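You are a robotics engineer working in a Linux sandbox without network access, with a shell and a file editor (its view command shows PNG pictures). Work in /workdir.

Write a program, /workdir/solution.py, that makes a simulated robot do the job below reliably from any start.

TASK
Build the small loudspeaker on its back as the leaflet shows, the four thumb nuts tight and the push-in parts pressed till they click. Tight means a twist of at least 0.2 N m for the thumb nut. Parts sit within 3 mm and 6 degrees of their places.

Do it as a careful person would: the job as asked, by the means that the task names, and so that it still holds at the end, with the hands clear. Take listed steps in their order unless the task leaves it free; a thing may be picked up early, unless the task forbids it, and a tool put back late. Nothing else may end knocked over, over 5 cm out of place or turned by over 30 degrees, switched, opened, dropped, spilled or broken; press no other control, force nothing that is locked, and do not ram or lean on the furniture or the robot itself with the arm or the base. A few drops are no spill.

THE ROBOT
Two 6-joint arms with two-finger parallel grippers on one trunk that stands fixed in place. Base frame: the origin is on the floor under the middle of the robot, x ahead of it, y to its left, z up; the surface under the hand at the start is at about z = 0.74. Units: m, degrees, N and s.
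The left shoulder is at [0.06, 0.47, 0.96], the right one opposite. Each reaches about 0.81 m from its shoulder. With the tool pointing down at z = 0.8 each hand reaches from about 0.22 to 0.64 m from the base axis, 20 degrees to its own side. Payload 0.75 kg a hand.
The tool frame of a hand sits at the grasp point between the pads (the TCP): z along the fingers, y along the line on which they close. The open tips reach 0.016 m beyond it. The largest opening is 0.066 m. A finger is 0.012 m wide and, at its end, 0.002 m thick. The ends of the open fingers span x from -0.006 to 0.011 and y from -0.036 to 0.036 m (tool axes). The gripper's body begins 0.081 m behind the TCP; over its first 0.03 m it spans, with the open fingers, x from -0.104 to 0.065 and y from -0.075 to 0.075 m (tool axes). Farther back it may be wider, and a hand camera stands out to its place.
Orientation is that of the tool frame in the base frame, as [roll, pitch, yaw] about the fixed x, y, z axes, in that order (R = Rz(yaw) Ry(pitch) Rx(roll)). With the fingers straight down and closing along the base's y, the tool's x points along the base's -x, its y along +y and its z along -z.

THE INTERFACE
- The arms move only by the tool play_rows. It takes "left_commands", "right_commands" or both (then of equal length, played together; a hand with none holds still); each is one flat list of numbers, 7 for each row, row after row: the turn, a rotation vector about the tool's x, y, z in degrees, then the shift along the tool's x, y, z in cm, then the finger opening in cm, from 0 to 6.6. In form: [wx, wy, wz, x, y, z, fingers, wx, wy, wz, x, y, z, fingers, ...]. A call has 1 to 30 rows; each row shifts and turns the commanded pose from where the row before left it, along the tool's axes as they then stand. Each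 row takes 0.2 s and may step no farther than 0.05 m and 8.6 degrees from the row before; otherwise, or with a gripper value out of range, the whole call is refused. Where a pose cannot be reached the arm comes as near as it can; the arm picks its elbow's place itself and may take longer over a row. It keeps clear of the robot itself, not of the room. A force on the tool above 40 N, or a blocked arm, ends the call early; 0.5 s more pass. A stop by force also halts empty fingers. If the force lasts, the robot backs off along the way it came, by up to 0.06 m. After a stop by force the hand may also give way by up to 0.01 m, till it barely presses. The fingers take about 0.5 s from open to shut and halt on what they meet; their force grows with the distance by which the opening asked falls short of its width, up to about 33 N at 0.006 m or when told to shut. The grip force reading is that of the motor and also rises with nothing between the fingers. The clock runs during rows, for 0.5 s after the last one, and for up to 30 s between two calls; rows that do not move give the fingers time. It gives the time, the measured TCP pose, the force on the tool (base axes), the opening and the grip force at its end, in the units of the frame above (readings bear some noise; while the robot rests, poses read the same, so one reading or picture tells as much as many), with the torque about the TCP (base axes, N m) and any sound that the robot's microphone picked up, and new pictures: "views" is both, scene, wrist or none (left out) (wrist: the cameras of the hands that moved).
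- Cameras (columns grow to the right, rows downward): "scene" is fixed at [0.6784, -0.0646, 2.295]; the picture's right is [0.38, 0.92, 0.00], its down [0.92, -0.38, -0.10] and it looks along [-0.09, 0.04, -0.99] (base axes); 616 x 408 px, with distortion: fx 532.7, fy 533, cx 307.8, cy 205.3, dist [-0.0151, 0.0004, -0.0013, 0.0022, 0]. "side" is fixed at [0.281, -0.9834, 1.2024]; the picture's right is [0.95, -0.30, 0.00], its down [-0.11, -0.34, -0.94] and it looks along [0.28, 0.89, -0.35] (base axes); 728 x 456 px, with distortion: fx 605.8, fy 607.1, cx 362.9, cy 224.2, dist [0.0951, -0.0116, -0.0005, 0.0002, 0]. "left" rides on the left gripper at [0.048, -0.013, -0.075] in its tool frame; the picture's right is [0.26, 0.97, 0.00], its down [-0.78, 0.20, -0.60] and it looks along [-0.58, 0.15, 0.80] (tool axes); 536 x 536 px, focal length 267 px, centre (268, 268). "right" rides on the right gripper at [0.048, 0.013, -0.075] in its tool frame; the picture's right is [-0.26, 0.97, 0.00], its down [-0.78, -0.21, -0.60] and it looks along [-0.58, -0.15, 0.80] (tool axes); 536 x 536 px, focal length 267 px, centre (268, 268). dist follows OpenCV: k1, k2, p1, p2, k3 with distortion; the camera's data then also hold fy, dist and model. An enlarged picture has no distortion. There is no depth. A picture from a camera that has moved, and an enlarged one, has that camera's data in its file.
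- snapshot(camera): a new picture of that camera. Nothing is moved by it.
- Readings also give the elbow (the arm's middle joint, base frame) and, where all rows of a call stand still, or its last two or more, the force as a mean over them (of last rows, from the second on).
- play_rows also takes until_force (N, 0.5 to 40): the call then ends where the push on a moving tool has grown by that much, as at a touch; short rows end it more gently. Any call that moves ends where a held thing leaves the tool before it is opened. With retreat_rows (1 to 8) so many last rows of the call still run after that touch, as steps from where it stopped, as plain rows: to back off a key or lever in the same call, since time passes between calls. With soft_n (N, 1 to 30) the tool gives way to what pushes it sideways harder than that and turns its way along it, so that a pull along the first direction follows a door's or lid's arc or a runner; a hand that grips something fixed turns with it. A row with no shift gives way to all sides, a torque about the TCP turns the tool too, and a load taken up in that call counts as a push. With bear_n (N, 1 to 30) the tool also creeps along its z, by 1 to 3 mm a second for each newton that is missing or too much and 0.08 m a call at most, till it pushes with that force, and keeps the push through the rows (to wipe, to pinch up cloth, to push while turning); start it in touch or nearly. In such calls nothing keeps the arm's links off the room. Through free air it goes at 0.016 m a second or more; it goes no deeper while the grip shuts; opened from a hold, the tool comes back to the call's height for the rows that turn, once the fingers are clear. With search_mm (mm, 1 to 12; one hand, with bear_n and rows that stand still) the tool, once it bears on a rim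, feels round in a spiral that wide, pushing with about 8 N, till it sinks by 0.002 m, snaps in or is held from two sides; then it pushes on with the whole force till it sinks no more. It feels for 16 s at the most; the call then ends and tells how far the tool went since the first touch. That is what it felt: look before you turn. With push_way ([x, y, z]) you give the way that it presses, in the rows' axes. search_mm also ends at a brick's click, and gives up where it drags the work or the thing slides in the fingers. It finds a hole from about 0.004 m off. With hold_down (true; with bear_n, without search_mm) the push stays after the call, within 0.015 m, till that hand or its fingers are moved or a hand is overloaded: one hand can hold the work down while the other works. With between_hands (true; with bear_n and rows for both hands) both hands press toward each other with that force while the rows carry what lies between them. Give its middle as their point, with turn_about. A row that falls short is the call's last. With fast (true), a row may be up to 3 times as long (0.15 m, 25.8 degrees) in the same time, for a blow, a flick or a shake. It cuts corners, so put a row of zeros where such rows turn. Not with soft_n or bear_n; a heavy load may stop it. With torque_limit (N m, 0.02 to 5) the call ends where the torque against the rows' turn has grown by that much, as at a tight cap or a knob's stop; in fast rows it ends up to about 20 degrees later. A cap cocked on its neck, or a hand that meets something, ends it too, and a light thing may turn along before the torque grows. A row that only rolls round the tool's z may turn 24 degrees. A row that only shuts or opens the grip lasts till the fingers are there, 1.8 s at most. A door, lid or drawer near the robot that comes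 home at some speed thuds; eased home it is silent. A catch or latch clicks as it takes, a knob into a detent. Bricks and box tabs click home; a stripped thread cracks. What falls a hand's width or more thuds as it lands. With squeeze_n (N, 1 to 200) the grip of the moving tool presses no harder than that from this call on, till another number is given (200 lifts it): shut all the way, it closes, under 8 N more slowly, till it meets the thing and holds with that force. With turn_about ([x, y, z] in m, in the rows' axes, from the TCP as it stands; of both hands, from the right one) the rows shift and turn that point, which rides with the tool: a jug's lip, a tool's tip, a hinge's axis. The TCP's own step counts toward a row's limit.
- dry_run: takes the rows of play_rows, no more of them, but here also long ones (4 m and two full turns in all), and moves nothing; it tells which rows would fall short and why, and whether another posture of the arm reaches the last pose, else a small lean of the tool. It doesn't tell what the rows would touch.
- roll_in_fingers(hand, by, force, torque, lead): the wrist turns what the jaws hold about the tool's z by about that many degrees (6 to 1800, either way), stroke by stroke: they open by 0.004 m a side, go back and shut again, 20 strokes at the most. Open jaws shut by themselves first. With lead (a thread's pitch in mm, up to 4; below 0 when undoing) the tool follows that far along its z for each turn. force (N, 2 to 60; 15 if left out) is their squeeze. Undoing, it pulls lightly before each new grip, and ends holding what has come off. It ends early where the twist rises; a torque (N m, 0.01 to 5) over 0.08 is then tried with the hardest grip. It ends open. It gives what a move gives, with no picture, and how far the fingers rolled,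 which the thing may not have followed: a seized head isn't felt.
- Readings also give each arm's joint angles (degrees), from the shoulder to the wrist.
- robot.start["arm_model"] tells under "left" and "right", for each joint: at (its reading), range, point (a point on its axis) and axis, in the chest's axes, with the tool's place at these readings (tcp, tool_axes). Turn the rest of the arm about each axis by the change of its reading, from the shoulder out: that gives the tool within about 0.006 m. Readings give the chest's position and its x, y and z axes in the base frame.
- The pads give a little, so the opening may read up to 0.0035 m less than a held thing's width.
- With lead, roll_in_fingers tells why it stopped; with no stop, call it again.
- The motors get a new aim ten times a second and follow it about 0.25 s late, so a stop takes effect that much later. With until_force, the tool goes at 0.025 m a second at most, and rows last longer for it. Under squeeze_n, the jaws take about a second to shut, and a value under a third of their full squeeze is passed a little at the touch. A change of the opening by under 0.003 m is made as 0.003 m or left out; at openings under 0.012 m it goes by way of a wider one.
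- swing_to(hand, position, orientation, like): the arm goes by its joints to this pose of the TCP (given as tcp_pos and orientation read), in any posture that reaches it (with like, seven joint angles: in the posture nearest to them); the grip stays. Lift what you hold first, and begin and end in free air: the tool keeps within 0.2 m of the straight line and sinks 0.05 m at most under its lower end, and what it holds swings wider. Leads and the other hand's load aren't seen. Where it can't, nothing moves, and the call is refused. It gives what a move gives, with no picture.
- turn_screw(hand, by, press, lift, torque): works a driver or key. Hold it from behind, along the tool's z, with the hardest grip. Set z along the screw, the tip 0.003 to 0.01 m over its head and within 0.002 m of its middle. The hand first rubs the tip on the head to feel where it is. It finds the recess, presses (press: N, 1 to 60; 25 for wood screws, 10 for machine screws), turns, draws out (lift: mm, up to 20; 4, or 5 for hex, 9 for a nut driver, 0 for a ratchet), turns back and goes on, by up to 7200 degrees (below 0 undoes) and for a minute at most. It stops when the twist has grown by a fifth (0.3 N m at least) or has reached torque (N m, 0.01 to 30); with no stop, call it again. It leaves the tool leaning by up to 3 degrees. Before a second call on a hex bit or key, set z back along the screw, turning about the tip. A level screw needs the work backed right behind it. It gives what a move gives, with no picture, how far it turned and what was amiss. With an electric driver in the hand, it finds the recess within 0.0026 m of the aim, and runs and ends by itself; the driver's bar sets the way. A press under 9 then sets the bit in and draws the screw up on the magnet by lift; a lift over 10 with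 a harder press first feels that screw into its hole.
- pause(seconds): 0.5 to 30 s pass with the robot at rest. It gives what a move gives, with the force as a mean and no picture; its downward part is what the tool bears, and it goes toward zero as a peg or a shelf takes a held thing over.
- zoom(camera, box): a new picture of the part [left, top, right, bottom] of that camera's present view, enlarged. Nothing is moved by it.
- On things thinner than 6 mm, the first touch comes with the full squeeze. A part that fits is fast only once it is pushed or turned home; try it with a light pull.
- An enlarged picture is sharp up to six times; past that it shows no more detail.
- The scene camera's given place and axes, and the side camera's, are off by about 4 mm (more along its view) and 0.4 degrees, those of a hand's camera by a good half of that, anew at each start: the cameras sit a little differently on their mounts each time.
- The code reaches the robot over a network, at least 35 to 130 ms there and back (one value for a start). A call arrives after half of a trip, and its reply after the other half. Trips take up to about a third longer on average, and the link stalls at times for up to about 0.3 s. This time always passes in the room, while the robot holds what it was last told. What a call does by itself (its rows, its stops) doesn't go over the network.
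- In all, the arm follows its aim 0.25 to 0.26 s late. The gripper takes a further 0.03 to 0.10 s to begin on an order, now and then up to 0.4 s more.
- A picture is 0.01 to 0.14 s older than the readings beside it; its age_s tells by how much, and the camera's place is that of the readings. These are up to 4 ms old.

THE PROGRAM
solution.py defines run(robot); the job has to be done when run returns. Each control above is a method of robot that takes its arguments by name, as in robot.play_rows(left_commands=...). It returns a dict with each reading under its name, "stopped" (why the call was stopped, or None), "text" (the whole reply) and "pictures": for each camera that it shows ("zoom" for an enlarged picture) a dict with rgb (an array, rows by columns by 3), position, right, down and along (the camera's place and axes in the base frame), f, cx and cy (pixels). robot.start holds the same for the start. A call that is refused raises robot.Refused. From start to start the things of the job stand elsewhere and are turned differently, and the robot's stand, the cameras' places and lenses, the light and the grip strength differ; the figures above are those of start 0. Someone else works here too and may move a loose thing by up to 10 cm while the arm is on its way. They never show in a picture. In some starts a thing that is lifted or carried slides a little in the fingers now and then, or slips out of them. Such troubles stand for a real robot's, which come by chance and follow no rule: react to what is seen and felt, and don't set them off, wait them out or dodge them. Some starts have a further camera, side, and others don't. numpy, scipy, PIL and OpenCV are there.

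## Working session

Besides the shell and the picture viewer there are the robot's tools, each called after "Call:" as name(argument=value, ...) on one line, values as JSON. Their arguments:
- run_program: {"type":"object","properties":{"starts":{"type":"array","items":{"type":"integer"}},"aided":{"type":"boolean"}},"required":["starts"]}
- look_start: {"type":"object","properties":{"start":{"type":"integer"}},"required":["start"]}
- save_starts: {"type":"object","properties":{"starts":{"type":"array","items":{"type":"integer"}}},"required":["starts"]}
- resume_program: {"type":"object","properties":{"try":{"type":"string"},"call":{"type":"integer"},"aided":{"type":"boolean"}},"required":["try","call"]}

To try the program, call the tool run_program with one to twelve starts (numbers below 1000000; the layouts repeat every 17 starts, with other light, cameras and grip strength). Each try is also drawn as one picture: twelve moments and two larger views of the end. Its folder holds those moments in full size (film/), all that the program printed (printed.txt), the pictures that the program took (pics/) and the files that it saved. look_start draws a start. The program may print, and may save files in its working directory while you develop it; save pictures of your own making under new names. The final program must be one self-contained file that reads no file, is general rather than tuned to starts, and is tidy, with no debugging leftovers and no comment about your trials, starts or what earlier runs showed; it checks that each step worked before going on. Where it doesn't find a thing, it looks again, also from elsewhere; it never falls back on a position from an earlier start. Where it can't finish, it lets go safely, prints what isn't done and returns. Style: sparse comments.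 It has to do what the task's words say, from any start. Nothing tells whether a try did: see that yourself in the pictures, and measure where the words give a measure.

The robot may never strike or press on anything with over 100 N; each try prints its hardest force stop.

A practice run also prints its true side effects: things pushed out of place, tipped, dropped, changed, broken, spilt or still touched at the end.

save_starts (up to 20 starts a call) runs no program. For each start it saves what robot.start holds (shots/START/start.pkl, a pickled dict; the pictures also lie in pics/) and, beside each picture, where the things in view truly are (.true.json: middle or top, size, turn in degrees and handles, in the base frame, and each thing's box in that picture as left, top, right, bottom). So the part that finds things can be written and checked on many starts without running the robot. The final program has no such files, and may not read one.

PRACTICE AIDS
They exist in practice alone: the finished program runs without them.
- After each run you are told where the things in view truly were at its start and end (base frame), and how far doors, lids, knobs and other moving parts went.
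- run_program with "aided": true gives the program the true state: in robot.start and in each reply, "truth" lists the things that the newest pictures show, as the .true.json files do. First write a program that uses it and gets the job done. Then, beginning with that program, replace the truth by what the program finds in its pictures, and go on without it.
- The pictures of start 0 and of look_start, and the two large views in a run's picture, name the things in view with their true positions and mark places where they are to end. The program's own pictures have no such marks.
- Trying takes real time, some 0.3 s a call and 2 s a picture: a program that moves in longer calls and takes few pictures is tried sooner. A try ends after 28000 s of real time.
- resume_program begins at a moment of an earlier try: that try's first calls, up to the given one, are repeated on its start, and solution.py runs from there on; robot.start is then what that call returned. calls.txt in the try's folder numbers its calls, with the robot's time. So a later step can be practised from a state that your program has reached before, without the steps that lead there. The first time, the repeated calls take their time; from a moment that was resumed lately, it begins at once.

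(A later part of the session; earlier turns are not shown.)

View /tmp/m.png

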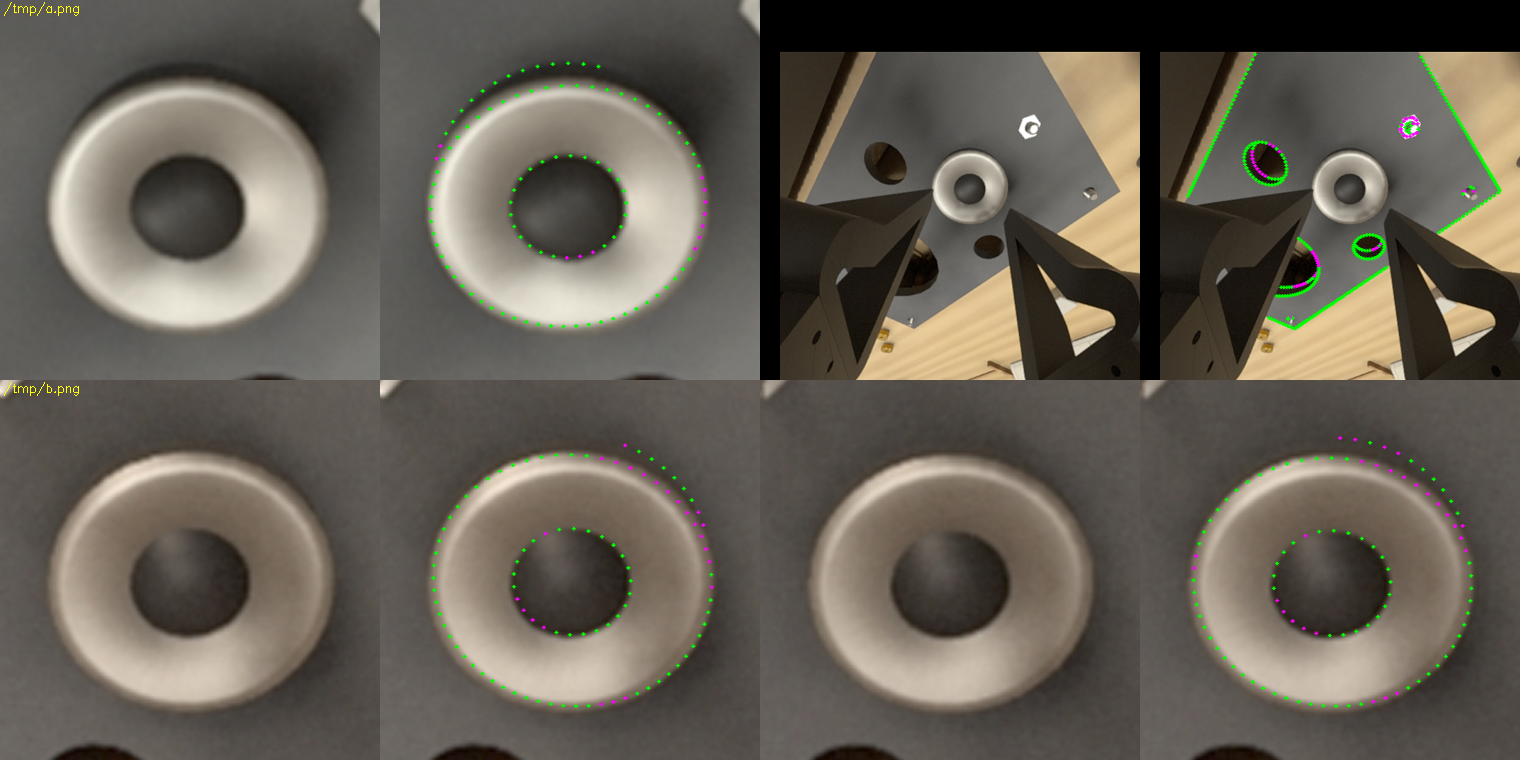

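```bash
cd /workdir; ls; wc -l src/*
```

```text
build.py
crop.py
dev.py
dev_models.py
lg.sh
lib0.py
mont.py
pics
runs
shots
showfits.py
sim_plan.py
smoke.py
solution.py
src
src_old1
src_old2
start0
t1.py
t10.py
t11.py
t12.py
t13.py
t2.py
t20.py
t21.py
t22.py
t23.py
t24.py
t3.py
t4.py
t5.py
t6.py
t7.py
t8.py
t9.py
t_survey.py
tr.sh
x0.py
x1.py
x2.py
x3.py
x4.py
x5.py
x6.py
  110 src/a_geom.py
  106 src/b_shape.py
  152 src/c_parts.py
  161 src/d_view.py
   33 src/e_kin.py
  259 src/f_arm.py
  273 src/g_plan.py
  164 src/h_survey.py
  533 src/j_job.py
   74 src/z_debug.py
 1865 total
```

```bash
cd /workdir; cat src/j_job.py
```

```text
# ---------------------------------------------------------------- the job

class Job:
    def __init__(self, robot):
        self.robot = robot
        self.arms = [Arm(robot, side) for side in HANDS]
        self.bench, self.calibration = Bench(self.arms), Calibration(self.arms)
        self.cabinet = self.anchor = None
        self.surveyed, self.done, self.turned = False, 0, 0

    # ------------------------------------------------------------ moving about

    def park(self, arm):
        if not arm.parked:
            inward = -np.sign(arm.shoulder[1])
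            T = pose(arm.shoulder + (0, 0.29 * inward, 0.03), turn(EZ * inward * 90 * DEG) @ DOWN)
            self.travel(arm, T, 0)
            arm.parked = True

    def travel(self, arm, T, above=0.06):
        """Takes the tool over everything in between to a place above T."""
        if T[0, 3] > STAND[0]:
            self.park(self.arms[arm is self.arms[0]])
        cloud = hand_cloud(arm.gap if arm.load else arm.opening)
        if arm.load:
            cloud = np.vstack([cloud, apply(arm.hold, arm.load.cloud)])
        here = arm.pose
        for height in np.arange(0.76, 1.06, 0.012):
            start = arm.drawn_in(shifted(here, EZ * max(0, height - here[2, 3])))
            end = arm.drawn_in(shifted(T, EZ * max(above, height - T[2, 3])))
            qa, qb = inverse(arm.side, start), inverse(arm.side, end)
            steps = int(np.abs((qb - qa) * (1, 1, 1, 0.5, 0.5, 0.5)).max() / (3 * DEG)) + 2
            way = (apply(forward(arm.side, q)[0], cloud) for q in np.linspace(qa, qb, steps))
            if all(X[:, 2].min() > TABLE + 0.03 and self.bench.clearance(np.vstack([X, X - 0.016 * EZ]), [arm.load]) > 0.012
                   for X in way):
                break
        arm.rise(start[2, 3] - here[2, 3] - 0.008)
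        arm.swing(end)
        self.surveyed = False

    # ------------------------------------------------------------ looking

    def survey(self, kinds=STOCK):
        """Finds the cabinet and the loose parts from overhead."""
        for arm in self.arms:
            self.park(arm)
        view, bench = overhead_view(self.robot, self.calibration.scene), self.bench
        cv2.imwrite(f"survey_{CALLS[0]}.png", np.uint8(view.rgb[:, :, ::-1]))  #D
        survey = Survey(view)
        bench.parts = [part for part in bench.parts if part.fitted or part is self.cabinet]
        if self.cabinet is None or not self.see_work(view):
            self.find_work(survey)
        survey.explain(self.cabinet)
        for kind in kinds:
            if bench.missing(kind):
                bench.parts += survey.find(kind, bench.missing(kind), STOCK[kind][1], 0.005 * (kind == "baffle"))
        bench.clutter = survey.clutter()
        bench.unseen = next((outline_of(apply(p.pose, p.cloud)) for p in bench.loose("baffle")), None)
        self.surveyed = True

    def find_work(self, survey):
        """Searches the whole overhead view for the cabinet."""
        height = RIM * MM * (self.anchor is not self.cabinet)
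        kind = self.anchor.kind if self.anchor else "cabinet"
        worth, T = max(survey.candidates(kind, resting(kind, 0, height), 1), key=lambda f: f[0], default=(0, None))
        if worth < (1 if self.cabinet is None else 0.6):
            raise Trouble("the cabinet is not to be seen")
        if self.cabinet is None:
            self.cabinet = self.anchor = Part(kind, T)
            self.bench.parts = [self.cabinet]
        self.calibration.work = flat_pose(*T[:2, 3], TABLE + height, bearing(T[:3, 0]))
        self.calibration.loosen(10, 3)
        self.set_work(self.calibration.work)
        if not self.see_work(survey.view):
            raise Trouble("the cabinet is not to be seen")

    def search(self, kind):
        """Looks over the table for a missing part with the hands' cameras."""
        for arm, angle, reach in itertools.product(self.arms, (60, 25, -10), (0.3, 0.48)):
            toward = -np.sign(arm.shoulder[1]) * angle * DEG
            p = arm.shoulder + level(toward) * reach
            self.travel(arm, pose((p[0], p[1], TABLE + 0.25), turn(EZ * toward) @ turn(EY * 10 * DEG) @ DOWN), 0)
            view = arm.look()
            eye = view.camera[:3, 3]
            survey = Survey(flattened([view], eye, eye[:2] + [[-0.22], [0.22]]))
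            for part in self.bench.parts:
                survey.explain(part)
            self.bench.parts += survey.find(kind, 1, STOCK[kind][1])
            if self.bench.loose(kind):
                return
        raise Trouble(f"no loose {kind} is to be seen")

    def search_seat(self, kind, seat):
        """Looks whether a part that is missing from the table has stayed in or on its seat."""
        part = Part(kind, self.cabinet.pose @ pose(seat))
        view = self.view_work(min(self.arms, key=lambda arm: arm.radius(part.place)), part.place, 0.17)
        T, others = self.cabinet.pose @ pose(seat), self.bench.others(view, part)
        fit = max((view.find(part.shape, shifted(T, EZ * height), spread(4, 4, 3, 5, 5, 5), others)
                   for height in np.arange(0.001, FIRST_TOUCH[kind] * MM - seat[2] + 0.002, 0.006)), key=lambda f: f.quality)
        log("AT SEAT", kind, fit.quality, *mmdeg(offset(fit.pose, T)))  #D
        if fit.quality > 0.62:
            part.pose, part.seat = fit.pose, inv(self.cabinet.pose) @ fit.pose
            self.bench.parts.append(part)

    def see_work(self, view, doubts=((0, 0), (6, 2), (25, 12))):
        """Finds the cabinet, or the baffle once that covers it, ever farther (mm, degrees) from where it was."""
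        others, cov = self.bench.others(view, self.anchor), self.calibration.cov.copy()
        for shift, twist in doubts:
            self.calibration.loosen(shift, twist)
            T = self.calibration.see_work(view, self.anchor.shape, others)
            if T is not None:
                self.set_work(T)
                return True
        self.calibration.cov = cov
        return False

    def set_work(self, T):
        self.cabinet.pose = T if self.anchor is self.cabinet else T @ inv(self.anchor.seat)
        for part in self.bench.parts:
            if part.seat is not None:
                part.pose = self.cabinet.pose @ part.seat

    def see_part(self, view, part):
        flat = part.kind != "baffle" and part.seat is None
        loose = spread(6, 6, 1.2, 0.6, 0.6, 5) if flat else spread(6, 6, 6, 5, 5, 5)
        fit = view.find(part.shape, part.pose, loose + self.calibration.doubt(view, part.place), self.bench.others(view, part))
        if fit.quality > 0.5:
            part.pose = fit.pose
        return fit.quality > 0.5

    def see_load(self, view):
        """Finds where the held part sits in the fingers; it may have slid or swivelled since it was taken."""
        arm, part = view.arm, view.arm.load
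        part.pose = expected = arm.pose @ arm.taken
        pads, axes = apply(arm.pose, PAD), arm.pose[:3, :3]
        A, others = carry(part.place - pads) @ both(axes), self.bench.others(view, part)
        fit = view.find(part.shape, expected, A @ spread(1.2, 0.5, 1, 1, 1.5, 1) @ A.T, others, 0.5)
        for swivel in (0, 10, -10, 22, -22):
            if fit.quality < (0.5 if swivel else 0.75):
                guess = pose(pads, turn(axes[:, 1] * swivel * DEG)) @ shifted(expected, -pads)
                slid = view.find(part.shape, guess, A @ spread(4, 0.8, 4, 3, 8, 3) @ A.T, others)
                if slid.quality > max(fit.quality + 0.12, 0.55):
                    fit, arm.taken = slid, inv(arm.pose) @ slid.pose
                    log("SLID", *mmdeg(offset(fit.pose, expected)))  #D
        if fit.quality > 0.45:
            arm.hold = inv(arm.pose) @ fit.pose
            log("hold", part.kind, (arm.hold[:3, 3] * 1000).round(1), arm.hold[:3, 2])  #D
        part.pose = arm.pose @ arm.hold
        return fit.quality > 0.45

    def calibrate(self, arm):
        """Looks at the cabinet from a few sides, which tells the errors of the arm's joints."""
        toward = bearing(self.cabinet.place - arm.shoulder)
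        reach = min(0.5, arm.radius(self.cabinet.place) - 0.06)
        seen = 0
        for back, aside, spin, tilt in ((0.04, 0, 0, 0), (0, 0.13, -60, 12), (0, -0.13, 60, 12), (0.1, 0, 20, -12)):
            p = arm.shoulder + level(toward) * (reach - back) + level(toward + 90 * DEG) * aside
            R = turn(EZ * (toward + spin * DEG)) @ turn(EY * tilt * DEG) @ DOWN
            self.travel(arm, pose((p[0], p[1], TABLE + 0.21), R), 0)
            seen += self.see_work(arm.look(), ((0, 0), (6, 2)))
            if seen == 1:
                self.calibration.see_fingers(arm)
        if seen < 2:
            raise Trouble(f"the {arm.side} hand's camera does not find the cabinet")

    def view_work(self, arm, point, height):
        toward = bearing(point - arm.shoulder)
        p = point - level(toward) * (height - 0.15)
        self.travel(arm, pose((p[0], p[1], TABLE + height), turn(EZ * toward) @ DOWN), 0)
        view = arm.look()
        if not self.see_work(view):
            raise Trouble("the cabinet is not where it was")
        return view

    # ------------------------------------------------------------ handling

    def take(self, part, grasp):
        arm, grip = grasp.arm, grasp.grip
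        arm.set_fingers(grip.opening)
        aimed = part.pose @ grasp.taking
        height = max(0.04, apply(part.pose, part.cloud)[:, 2].max() - aimed[2, 3] + 0.035)
        self.travel(arm, aimed, height + 0.025)
        arm.descend(arm.drawn_in(shifted(aimed, EZ * height)), 0.005)
        view = arm.look()
        if not (self.see_work(view) if part is self.cabinet else self.see_part(view, part)):
            raise Trouble(f"the {part.kind} is not where it was")
        T = part.pose @ grasp.taking
        for _ in range(3):
            miss = arm.descend(T)
            if norm(miss[:2]) < (0.0015 if part.kind == "nut" else 0.002) and abs(miss[2]) < 0.002:
                break
        arm.set_fingers(0, grip.squeeze)
        log("GRIP", part.kind, "gap", arm.gap * 1000, "width", grip.width * 1000)  #D
        if not -0.008 < arm.gap - grip.width < 0.004:
            raise Trouble(f"the fingers did not close on the {part.kind}")
        slip = inv(T) @ arm.pose
        arm.hold = arm.taken = inv(grasp.tool @ pose(slip[:3, 3] * (1, 0, 1), slip[:3, :3]))
        arm.load, arm.grasp, arm.origin, part.seat = part, grasp, part.pose, None

    def lift(self, arm):
        arm.rise(0.03)
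        if not self.see_load(arm.look()):
            log("LOAD NOT SEEN")  #D

    def let_go(self, arm):
        part, arm.load = arm.load, None
        part.pose = arm.pose @ arm.hold
        arm.set_fingers(arm.grasp.grip.opening)
        arm.rise(max(0.02, apply(part.pose, part.cloud)[:, 2].max() - arm.pose[2, 3] + 0.025))

    def put_down(self, arm, rest):
        part = arm.load
        self.travel(arm, rest @ inv(arm.hold))
        self.see_load(arm.look())
        T = rest @ inv(arm.hold)
        if arm.strain(T) == np.inf:
            T = arm.drawn_in(rest @ arm.grasp.tool)
        arm.descend(shifted(T, EZ * 0.012), 0.008)
        for _ in range(2):
            if arm.pose[2, 3] - T[2, 3] > 0.002:
                arm.lower(arm.pose[2, 3] - T[2, 3], 0.004)
        self.let_go(arm)
        part.pose = pose((*part.place[:2], rest[2, 3]), rest[:3, :3])

    def relay(self, part, fitters):
        plan = self.bench.relay(part, fitters)
        if plan is None:
            raise Trouble(f"no hand can get at the {part.kind}")
        grasp, rest = plan
        log("RELAY", part.kind, grasp.arm.side, "tilt", grasp.tilt / DEG, "pen", grasp.grip.penalty, part.place, rest[:3, 3], rest[:3, 2])  #D
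        self.take(part, grasp)
        self.lift(grasp.arm)
        self.put_down(grasp.arm, rest)
        part.visited.append(part.place)

    def clear_hands(self):
        """Sets back whatever a hand still holds, and lifts the hands."""
        for arm in self.arms:
            if arm.load is self.cabinet and arm.load:
                self.let_go(arm)
            elif arm.load:
                arm.rise(0.03)
                self.put_down(arm, arm.origin)
            elif not arm.parked:
                arm.set_fingers(max(arm.opening, arm.gap + 0.012))
                arm.rise(0.03)

    def move_cabinet(self):
        """Draws the cabinet over the table to where both hands reach it."""
        cabinet, bench = self.cabinet, self.bench
        site = bench.site(cabinet)
        log("SITE", site[:3, 3], bearing(site[:3, 0]) / DEG)  #D
        bench.reserved = bench.swept(cabinet, site)
        for part in bench.in_the_way(bench.reserved):
            seats = [np.array(seat) * MM for kind, seat in SEATS if kind == part.kind]
            self.relay(part, {arm for seat in seats for arm in bench.fitters(part.kind, site, seat)})
        bench.reserved = None
        for _ in range(6):
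            miss = offset(site, cabinet.pose)
            log("CABINET miss", miss[:3] * 1000, miss[5] / DEG)  #D
            if norm(miss[:2]) < 0.008 and abs(miss[5]) < 4 * DEG:
                return
            rough = abs(miss[5]) > 20 * DEG or norm(miss[:2]) > 0.1
            plan = bench.haul(cabinet, shifted(site, EX * 0.02 * rough))
            if plan is None:
                break
            grasp, way = plan
            arm = grasp.arm
            log("HAUL", arm.side, grasp.grip.point, grasp.tilt / DEG, len(way))  #D
            self.take(cabinet, grasp)
            first = arm.command @ inv(arm.aim(way[0] @ grasp.tool))
            arm.play(*((first @ arm.aim(T @ grasp.tool), 0.012) for T in way[1:]))
            arm.play((nudged(arm.command, offset(way[-1] @ grasp.tool, arm.pose) * (1, 1, 0, 0, 0, 1)), 0.008))
            self.let_go(arm)
            cabinet.pose = self.calibration.work = flat_pose(*cabinet.place[:2], TABLE, bearing(cabinet.pose[:3, 0]))
            self.calibration.loosen(12, 6)
            self.view_work(arm, cabinet.place, 0.21)
            truth_of(self, "cabinet")  #D
        raise Trouble("the cabinet could not be drawn within reach")

    def fetch(self, kind, seat):
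        """Takes up a part so that it can be seated; gives the arm and the part's pose in the cabinet."""
        bench = self.bench
        fitters = bench.fitters(kind, self.cabinet.pose, seat)
        for _ in range(8):
            part = min(bench.loose(kind), key=lambda p: (p.seat is None, bench.work_left(p.place, p.pose[:3, 2], fitters)))
            grasp = bench.direct(part, self.cabinet.pose, seat)
            if grasp is not None:
                log("INSTALL", kind, grasp.arm.side, part.place)  #D
                self.take(part, grasp)
                self.lift(grasp.arm)
                return grasp.arm, bench.seat_for(part, grasp, self.cabinet.pose, seat)[1]
            self.relay(part, fitters)
        raise Trouble(f"the {kind} could not be brought within reach")

    # ------------------------------------------------------------ fitting

    def see_miss(self, arm, S):
        """Looks how far the load is off a pose in the cabinet's frame."""
        view, hides = arm.look(), arm.load.kind == "baffle"
        self.see_load(view)
        if not (self.see_work(view, ((0, 0), (3, 1))) or hides or self.see_work(view)):
            raise Trouble("the cabinet is not where it was")
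        miss = offset(arm.pose @ arm.hold, self.cabinet.pose @ S)
        log("MISS", arm.load.kind, *mmdeg(miss))  #D
        truth_of(self, arm.load.kind, arm.load.place)  #D
        return miss

    def align(self, arm, S):
        """Holds the load just above its seat, lined up by the hand's camera."""
        gap = 0.008 if arm.weight else 0.005
        hover = shifted(S, EZ * (FIRST_TOUCH[arm.load.kind] * MM + gap - S[2, 3]))
        self.travel(arm, self.cabinet.pose @ hover @ inv(arm.hold), 0.04)
        for k in range(7):
            miss = self.see_miss(arm, hover)
            if k == 6 or k and norm(miss[:2]) < 0.0006 + 0.00015 * k and 0.001 - gap < miss[2] < 0.008:
                return
            arm.descend(self.cabinet.pose @ hover @ inv(arm.hold), learning=1 / (1 + 0.5 * k))

    def height_of_load(self, arm, S):
        return (inv(self.cabinet.pose @ S) @ arm.pose @ arm.hold)[2, 3]

    def feed(self, arm, S, height, limit):
        """Lowers the load to a height over its seat, wiggling it if it stays above the limit."""
        kind = arm.load.kind
        arm.lower(self.height_of_load(arm, S) - height, 0.004)
        log("FED", kind, self.height_of_load(arm, S) * 1000, "limit", limit * 1000)  #D
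        for size in (0.003, 0.0055):
            if self.height_of_load(arm, S) > limit:
                arm.lower(0, 0.002)
                arm.wiggle(size, TWIST.get(kind, 0) * DEG)
                log("WIGGLED", kind, self.height_of_load(arm, S) * 1000)  #D
        if self.height_of_load(arm, S) > limit:
            arm.bear(20 if kind in PUSH_IN else 8, 2, search_mm=3)
            log("SEARCHED", kind, self.height_of_load(arm, S) * 1000)  #D
        return self.height_of_load(arm, S) < limit

    def enter(self, arm, S):
        """Brings the load past the rim of its seat."""
        rim = FIRST_TOUCH[arm.load.kind] * MM - S[2, 3]
        self.align(arm, S)
        return self.feed(arm, S, rim - 0.002, max(rim - 0.0035, 0.0015))

    def lay_in(self, arm, S):
        part = arm.load
        for _ in range(4):
            if self.enter(arm, S) and self.feed(arm, S, 0, 0.002):
                miss = self.see_miss(arm, S)
                if miss[2] < 0.003 and norm(miss[3:5]) < 3 * DEG:
                    return self.let_go(arm)
            log("AGAIN")  #D
            arm.rise(0.025)
        raise Trouble(f"the {part.kind} does not go down into its place")

    def push_in(self, arm, S):
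        """Puts the load into its hole and presses it; tells whether it clicked."""
        part, clicks = arm.load, arm.clicks
        if not any(self.enter(arm, S) or arm.rise(0.02) for _ in range(3)):
            raise Trouble(f"the {part.kind} does not go into its place")
        arm.lower(self.height_of_load(arm, S) - 0.004, 0.004)
        log("SUNK", self.height_of_load(arm, S) * 1000)  #D
        for force in (14, 28):
            if arm.clicks == clicks:
                arm.bear(force, 12)
                log("PRESSED", force, self.height_of_load(arm, S) * 1000)  #D
        self.let_go(arm)
        return arm.clicks > clicks

    def hover_over(self, arm, T, height):
        """Brings the empty hand above a tool pose in the cabinet's frame and looks where the cabinet is."""
        self.travel(arm, self.cabinet.pose @ T, height + 0.02)
        arm.descend(shifted(self.cabinet.pose @ T, EZ * height), 0.005)
        if not self.see_work(arm.look()):
            raise Trouble("the cabinet is not where it was")
        arm.descend(self.cabinet.pose @ T)

    def press_on_top(self, arm, part):
        """Presses a part home with the fingertips; tells whether it clicked."""
        (top, opening), clicks = np.array(PRESS[part.kind]) * MM, arm.clicks
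        arm.set_fingers(opening)
        T = arm.upright_at(apply(part.pose, EZ * (top + TIP[2] + 0.006)), 0)
        self.hover_over(arm, inv(self.cabinet.pose) @ T, 0.02)
        arm.bear(31, 16)
        log("TOP PRESSED", (arm.pose[2, 3] - T[2, 3] + 0.006) * 1000)  #D
        arm.rise(0.03)
        return arm.clicks > clicks

    def start_nut(self, arm, S):
        """Sets a nut on its stud and starts it with one stroke of the wrist."""
        for _ in range(4):
            self.align(arm, S)
            arm.lower(self.height_of_load(arm, S) - 0.006, 0.002)
            log("FED nut", self.height_of_load(arm, S) * 1000)  #D
            arm.roll(STROKE, 22.5, about=arm.hold[0, 3], squeeze_n=20)
            if norm(self.see_miss(arm, S)[:2]) < 0.0022:
                arm.load.seat, arm.load, self.turned = S, None, 2 * STROKE
                return
            log("AGAIN")  #D
            arm.rise(0.02)
        raise Trouble("the nut does not go onto its stud")

    def regrip(self, arm, point, angle, bias):
        """Rolls the open hand back round a nut and centres it there; gives the correction that this took."""
        arm.opening = 0.04
        for swing in (0, 60, 0, 60, 0):
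            start = shifted(arm.aim(arm.upright_at(point, arm.wrist_angle), arm.ROLLING), bias)
            arm.roll(angle + swing, 22.5, start)
            error = point - apply(arm.pose, EX * PAD[0])
            log("err", error * 1000, "bias", bias * 1000)  #D
            bias = np.clip(bias + error * (0.5, 0.5, 0.5 if error[2] > 0 else 0.3), -0.012, 0.012)
            if not swing and norm(error[:2]) < 0.003 and error[2] > -0.0045:
                break
        arm.opening = 0
        return bias

    def tighten(self, arm, seat):
        """Runs a nut down stroke by stroke, the last ones slowly, till it has resisted twice."""
        point, bias, resisted = apply(self.cabinet.pose, seat + EZ * 0.0195), np.zeros(3), False
        for _ in range(18):
            slow = resisted or self.turned > FREE_RUN
            span, step, squeeze, limit = (70, 5, 200, 0.25) if slow else (STROKE, 22.5, 15, 0.2)
            bias = self.regrip(arm, point, -span, bias)
            stopped = arm.roll(span, step, squeeze_n=squeeze, torque_limit=limit)
            went = arm.wrist_angle + span
            log("STROKE", self.turned, went, stopped, arm.twist, arm.gap * 1000)  #D
            if arm.gap < 0.02:
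                raise Trouble("the fingers lost the nut")
            self.turned += went
            if stopped:
                arm.set_fingers(0.04)
                if resisted and went < 45:
                    return arm.rise(0.035)
                arm.swing(shifted(arm.upright_at(point, arm.wrist_angle), bias), arm.ROLLING)
            resisted = stopped
        raise Trouble("the nut does not come tight")

    def check_seated(self, arm, part, S, sure):
        """Looks whether a part sits in its place; a click or a tight thread allows for more error of sight."""
        view, T = arm.look(), self.cabinet.pose @ S
        part.pose, part.seat = T, S
        if part.kind == "baffle":
            self.anchor, self.calibration.work, part.fitted = part, self.calibration.work @ S, True
            self.calibration.loosen(1, 0.4)
        self.see_work(view)
        T, others = self.cabinet.pose @ S, self.bench.others(view, part)
        fit = view.find(part.shape, T, spread(1, 1, 2, 2, 2, 2), others)
        if fit.quality < 0.6:
            fit = max(fit, view.find(part.shape, T, spread(4, 4, 5, 6, 6, 6), others), key=lambda f: f.quality)
        miss, leeway = offset(fit.pose, T), 2 if sure else 1
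        log("SEATED", part.kind, fit.quality, *mmdeg(miss))  #D
        truth_of(self, part.kind, part.place); truth_of(self, "cabinet")  #D
        if (fit.quality < 0.5 / leeway or norm(miss[:2]) > 0.004 or miss[2] > 0.0018 * leeway
                or norm(miss[3:5]) > 2.8 * DEG * leeway):
            raise Trouble(f"the {part.kind} does not sit in its place")
        part.fitted = True

    def install(self, kind, seat):
        bench = self.bench
        if self.anchor.kind == kind:
            return
        if bench.missing(kind) and not self.surveyed:
            self.survey()
        if bench.missing(kind):
            self.search_seat(kind, seat)
        if not bench.loose(kind):
            self.search(kind)
        part, sure = next((p for p in bench.loose(kind) if p.begun(seat)), None), False
        if part is not None:
            arm, S = min(self.arms, key=lambda arm: arm.radius(part.place)), pose(seat)
            if kind == "nut":
                arm.set_fingers(0.04)
                self.hover_over(arm, inv(self.cabinet.pose) @ arm.upright_at(part.place + EZ * 0.022, 0), 0.03)
        else:
            arm, S = self.fetch(kind, seat)
            part = arm.load
            sure = (self.start_nut if kind == "nut" else self.push_in if kind in PUSH_IN else self.lay_in)(arm, S)
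        if kind == "nut":
            self.tighten(arm, seat)
        elif kind in PUSH_IN and not sure:
            sure = self.press_on_top(arm, part)
            log("TOP CLICK" if sure else "NO CLICK")  #D
        self.check_seated(arm, part, S, sure or kind == "nut")

    # ------------------------------------------------------------ the whole

    def persist(self, step, *args, tries=6):
        """Does a step; after a mishap it frees the hands, looks afresh and does it again."""
        for attempt in range(tries):
            try:
                if attempt:
                    self.clear_hands()
                    self.survey()
                return step(*args)
            except (Trouble, self.robot.Refused) as trouble:
                log("TROUBLE", trouble, traceback.format_exc().splitlines()[-9:-2])  #D
                self.bench.reserved, reason = None, trouble
        raise Trouble(reason)

    def prepare(self):
        self.persist(self.survey, ())
        for arm in self.arms:
            self.persist(self.calibrate, arm)
        self.persist(self.survey)
        checkpoint(self, "surveyed")  #D
        self.persist(self.move_cabinet)

    def assemble(self):
        for kind, seat in SEATS[self.done:]:
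            checkpoint(self, kind)  #D
            self.persist(self.install, kind, np.array(seat) * MM)
            self.done += 1

    def leave(self):
        for _ in range(3):
            try:
                self.clear_hands()
                for arm in self.arms:
                    self.park(arm)
                return
            except (Trouble, self.robot.Refused) as trouble:
                print(f"Trouble in clearing the hands: {trouble}")


def run(robot):
    job = Job(robot)
    try:
        job.prepare()
        job.assemble()
    except Trouble as trouble:
        print(f"Not done ({trouble}): " + ", ".join(kind for kind, _ in SEATS[job.done:]))
    job.leave()
```

```bash
cd /workdir; cat src/f_arm.py
```

```text
# ---------------------------------------------------------------- moving the arms

STILL = [0] * 6


class Arm:
    """One arm. Its methods take and give true poses; the errors of its readings are in offsets and mount."""

    # Every descent starts with the joints set off like this, so that their friction always acts the same way.
    PRELOAD = np.radians([0.6, 0, -2.2, 1.2, 2.2, 1.5])
    # How far the command leads the joints while they rise or the wrist rolls; the shoulder's is per metre of reach.
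    RISING, ROLLING = np.radians([0, -5.6, -0.7, 0, 0.25, 0]), np.radians([0, -2.3, -0.45, 0, 0.1, 0])
    GIVE = np.radians([0, 0.42, 0.4, 0, 0.8, 0])  # of each joint, per N m

    def __init__(self, robot, side):
        self.robot, self.side, self.shoulder = robot, side, SHOULDER[side]
        self.opening, self.parked, self.clicks = 0.066, False, 0
        self.load = self.hold = self.taken = self.grasp = self.origin = None
        self.hear(robot.start)
        self.command = self.reading
        self.mount = self.stated_mount = inv(self.reading) @ camera_pose(robot.start["pictures"][side])
        self.offsets, self.lead = np.zeros(6), np.radians([-0.1, -0.3, 0.1, -0.1, -0.3, -0.2])

    def hear(self, reply):
        """Takes in a reply; tells whether the call ended early."""
        turned = Rotation.from_euler("xyz", reply[self.side + "_orientation"], degrees=True)
        self.reading = pose(reply[self.side + "_tcp_pos"], turned.as_matrix())
        self.gap, self.twist = reply[self.side + "_finger_gap"], -reply[self.side + "_ft_torque"][2]
        self.clicks += "click" in reply["text"].lower()
        log_call(self, reply)  #D
        stopped = bool(reply["stopped"]) or "now the measured one" in reply["text"]
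        if stopped:
            self.command = self.reading
        if self.load and self.opening == 0 and self.gap < self.grasp.grip.width - 0.009:
            part, self.load = self.load, None
            part.pose = self.pose @ self.hold
            raise Trouble(f"the {part.kind} slipped out of the fingers")
        return stopped

    @property
    def pose(self):
        return forward(self.side, inverse(self.side, self.reading) + self.offsets)[0]

    @property
    def weight(self):
        return WEIGHT.get(self.load.kind, 0) if self.load else 0

    def joints(self, T):
        return inverse(self.side, T) - self.offsets

    def sag(self, q):
        return self.GIVE * forward(self.side, q)[1][2] * self.weight

    def radius(self, p):
        return np.linalg.norm((p - self.shoulder)[..., :2], axis=-1)

    def strain(self, T, weight=0):
        """How awkward a tool pose is for this arm; infinite where it is out of range."""
        q = self.joints(T)
        if (q < LIMITS[0]).any() or (q > LIMITS[1]).any() or self.radius(T[:3, 3] - WRIST * T[:3, 2]) < 0.25:
            return np.inf
        q = q / DEG
        stretch = (min(0, q[2] + 35) / 35) ** 2 + weight * (min(0, q[2] + 25) / 60) ** 2
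        return stretch + (q[3] / 90) ** 2 + (max(0, abs(q[5]) - 110) / 100) ** 2

    def drawn_in(self, T):
        """The pose itself, or one nearer to the shoulder where it is too far."""
        w = T[:3, 3] - WRIST * T[:3, 2] - self.shoulder
        excess = norm(w[:2]) - np.sqrt((0.596 - 0.002 * self.weight) ** 2 - w[2] ** 2)
        return shifted(T, -level(bearing(w)) * max(excess, 0))

    def rows_to(self, goal, step):
        spin, shift = turn_of(self.command[:3, :3].T @ goal[:3, :3]), goal[:3, 3] - self.command[:3, 3]
        n = int(max(norm(shift) / step, norm(spin) / min(8 * DEG, 5 * step))) + 1
        rows = [[*spin / n / DEG, *shift / n * 100 @ self.command[:3, :3] @ turn(spin * k / n)] for k in range(n)]
        self.command = goal
        return rows

    def play(self, *legs):
        """Moves the commanded pose through legs of (pose, metres a row)."""
        rows = [row for leg in legs for row in self.rows_to(*leg)]
        for first in range(0, len(rows), 30):
            if self.send(rows[first:first + 30]):
                raise Stopped(f"the {self.side} arm was stopped")

    def send(self, rows, **options):
        flat = [float(x) for row in rows for x in (*row, self.opening * 100)]
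        return self.hear(self.robot.play_rows(**{self.side + "_commands": flat}, **options))

    def set_fingers(self, opening, squeeze=200):
        self.opening = float(np.clip(opening, 0, 0.066))
        self.send([STILL], squeeze_n=squeeze)

    def aim(self, T, lead=None):
        """The command that brings the tool to a pose, by default at the end of a descent."""
        q = self.joints(T)
        lead = self.lead if lead is None else lead * (1, self.radius(T[:3, 3]), 1, 1, 1, 1)
        return forward(self.side, q + lead + self.sag(q))[0]

    def swing(self, T, lead=np.zeros(6)):
        goal, sign = self.aim(T, lead), -1 if self.side == "left" else 1
        like = np.insert(inverse(self.side, goal) / DEG * (sign, 1, 1, sign, 1, sign) + (0, 0, 90, 0, 0, 0), 2, 0)
        angles = Rotation.from_matrix(goal[:3, :3]).as_euler("xyz", degrees=True)
        self.parked = False
        try:
            reply = self.robot.swing_to(hand=self.side, position=goal[:3, 3].tolist(),
                                        orientation=angles.tolist(), like=like.tolist())
        except self.robot.Refused:
            log("REFUSED", (inverse(self.side, self.command) / DEG).round(0), (inverse(self.side, goal) / DEG).round(0), self.command[:3, 3], goal[:3, 3])  #D
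            return self.creep(goal)
        self.command = goal
        if self.hear(reply):
            log("SWING STOPPED")  #D
            self.creep(goal)

    def creep(self, goal):
        way = np.linspace(inverse(self.side, self.command), inverse(self.side, goal), 9)
        self.play(*((forward(self.side, q)[0], 0.02) for q in way[1:]))

    def rise(self, height):
        """Lifts the tool straight up; the first leg only takes up the joints' friction."""
        if height > 0.002:
            here, step = self.pose, 0.012 if self.weight else 0.02
            top = self.drawn_in(shifted(here, EZ * (height + 0.003)))
            self.play((self.aim(here, self.RISING), 0.03), (self.aim(top, self.RISING), step))
            missing = top[2, 3] - self.pose[2, 3]
            log("rise", *mmdeg(offset(self.pose, top)))  #D
            if missing > 0.007:
                self.play((self.drawn_in(shifted(self.command, EZ * missing)), step))

    def descend(self, T, run=0.015, learning=0.8):
        """Comes down to a pose from above, and learns by how much the joints trail."""
        goal, height = self.aim(T), run + 0.09 * self.radius(T[:3, 3]) ** 2 + 0.003 * self.weight
        top = forward(self.side, inverse(self.side, self.drawn_in(shifted(goal, EZ * height))) + self.PRELOAD)[0]
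        self.play((top, 0.03), (shifted(goal, EZ * 0.014), 0.012), (goal, 0.006))
        miss, q = offset(self.pose, T), inverse(self.side, self.reading)
        trail = np.clip(inverse(self.side, self.command) - q - self.sag(q), -3 * DEG, 3 * DEG)
        self.lead = self.lead + learning * (trail - self.lead)
        log("descend miss", *mmdeg(miss), "lead", (self.lead / DEG).round(1))  #D
        return miss

    def pressing(self):
        """The way in which the command has to go for the soft arm to press straight down."""
        return unit(-EZ - 0.28 * level(bearing(self.reading[:3, 3] - self.shoulder)))

    def lower(self, depth, beyond=0.0):
        """Goes straight down toward a touch, and then presses."""
        low = shifted(self.command, -EZ * max(depth, 0))
        try:
            self.play((low, 0.004), (shifted(low, self.pressing() * beyond), 0.004))
        except Stopped:
            self.swing(self.pose)

    def wiggle(self, size, twist):
        """Swivels the hand from the wrist in a widening spiral, turning it to and fro as well."""
        middle, wrist = self.command, pose(-EZ * WRIST)
        swivels = [np.array([size / WRIST * np.cos(k), size / WRIST * np.sin(k), twist * np.sin(0.62 * k)])
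                   * (0.4 + 0.6 * k / 20) for k in range(21)]
        self.play(*((middle @ wrist @ pose(R=turn(v)) @ inv(wrist), 0.03) for v in swivels), (middle, 0.03))

    def bear(self, force, rows, **options):
        """Presses with a force, then lets the push off."""
        way = self.pressing()
        self.command = shifted(self.reading, way * force * 0.0015)
        self.send([STILL] * rows, bear_n=force, push_way=(way @ self.reading[:3, :3]).tolist(), **options)
        self.swing(self.pose)

    @property
    def wrist_angle(self):
        return inverse(self.side, self.reading)[5] / DEG

    def roll(self, angle, step, start=None, about=PAD[0], **options):
        """Turns the last joint to this angle, about a line between the pads; tells whether the twist ended it."""
        rows = [STILL] + ([] if start is None else self.rows_to(start, 0.04))
        by, axis = angle - inverse(self.side, self.command)[5] / DEG, pose(EX * about)
        n = min(int(abs(by) / step) + 1, 30 - len(rows))
        self.command = self.command @ axis @ flat_pose(0, 0, 0, by * DEG) @ inv(axis)
        return self.send(rows + [[0, 0, by / n, 0, 0, 0]] * n, turn_about=[float(about), 0, 0], **options)

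    def upright_at(self, point, angle, about=PAD[0]):
        """The tool pointing down, with its last joint at this angle and the line between its pads through a point."""
        R = turn(EZ * (bearing(point - self.shoulder) - angle * DEG - self.offsets[5])) @ DOWN
        return pose(point - R[:, 0] * about, R)

    def look(self):
        picture = self.robot.snapshot(camera=self.side)["pictures"][self.side]
        self.reading = camera_pose(picture) @ inv(self.stated_mount)
        view = View(picture)
        self.place_view(view)
        return view

    def place_view(self, view):
        view.arm, view.camera, view.fingers = self, self.pose @ self.mount, [(fingers_shape(self.gap), self.pose)]


class Calibration:
    """A Kalman filter over both arms' joint offsets and camera mounts, the scene camera and the work."""

    SLOTS = {"left": (slice(0, 6), slice(6, 12)), "right": (slice(12, 18), slice(18, 24))}
    SCENE, WORK = slice(24, 30), slice(30, 36)

    def __init__(self, arms):
        self.arms, self.scene, self.work = arms, np.zeros(6), np.eye(4)
        arm = [np.diag(np.square(np.radians([1.5, 1, 1, 3, 1.5, 3]))), spread(2, 2, 2.5, 0.25, 0.25, 0.25)]
        self.cov = block_diag(*arm, *arm, spread(4, 4, 8, 0.4, 0.4, 0.4), spread(0, 0, 0.3, 0.05, 0.05, 0))

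    def loosen(self, shift, twist):
        self.cov[self.WORK, self.WORK] += spread(shift, shift, 0, 0, 0, twist)

    def sensitivity(self, view, point):
        """How a thing at this point seems to move in a view with each of the errors."""
        H, from_camera = np.zeros((6, len(self.cov))), carry(point - view.camera[:3, 3])
        if view.arm is None:
            H[:, self.SCENE] = -from_camera
        else:
            tool, J = forward(view.arm.side, inverse(view.arm.side, view.arm.pose))
            joints, mount = self.SLOTS[view.arm.side]
            H[:, joints], H[:, mount] = -carry(point - tool[:3, 3]) @ J, -from_camera @ both(tool[:3, :3])
        return H

    def doubt(self, view, point):
        H = self.sensitivity(view, point)
        return H @ self.cov @ H.T

    def learn(self, view, shape, T, H, noise, others, least):
        """Fits a shape that is expected at T and corrects the errors; gives its pose in the corrected view."""
        S = H @ self.cov @ H.T + noise
        fit = view.find(shape, T, S, others, least)
        if fit.quality < least:
            return None
        gain = self.cov @ H.T
        change = gain @ np.linalg.solve(S, offset(fit.pose, T))
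        self.cov += np.diag((0.04 * change) ** 2) - gain @ np.linalg.solve(np.eye(6) + fit.info @ S, fit.info) @ gain.T
        self.cov = (self.cov + self.cov.T) / 2
        seen = inv(view.camera) @ fit.pose
        for arm in self.arms:
            joints, mount = self.SLOTS[arm.side]
            arm.offsets, arm.mount = arm.offsets + change[joints], nudged(arm.mount, change[mount])
        self.scene, self.work = self.scene + change[self.SCENE], nudged(self.work, change[self.WORK])
        if view.arm is None:
            view.camera = nudged(view.camera, change[self.SCENE])
        else:
            view.arm.place_view(view)
            log("offsets", view.arm.side, (view.arm.offsets / DEG).round(1), mmdeg(offset(view.arm.mount, view.arm.stated_mount))[0])  #D
        return view.camera @ seen

    def see_work(self, view, shape, others, least=0.6):
        H = self.sensitivity(view, self.work[:3, 3])
        H[:, self.WORK] = np.eye(6)
        return self.learn(view, shape, self.work, H, spread(0.8, 0.8, 0.8, 0.25, 0.25, 0.25), others, least)

    def see_fingers(self, arm):
        view = arm.look()
        H, view.fingers = self.sensitivity(view, arm.pose[:3, 3]), []
        H[:, self.SLOTS[arm.side][0]] = 0
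        noise = spread(0.3, 0.2, 0.3, 0.05, 0.05, 0.05)
        return self.learn(view, fingers_shape(arm.gap, False), arm.pose, H, noise, (), 0.85) is not None
```

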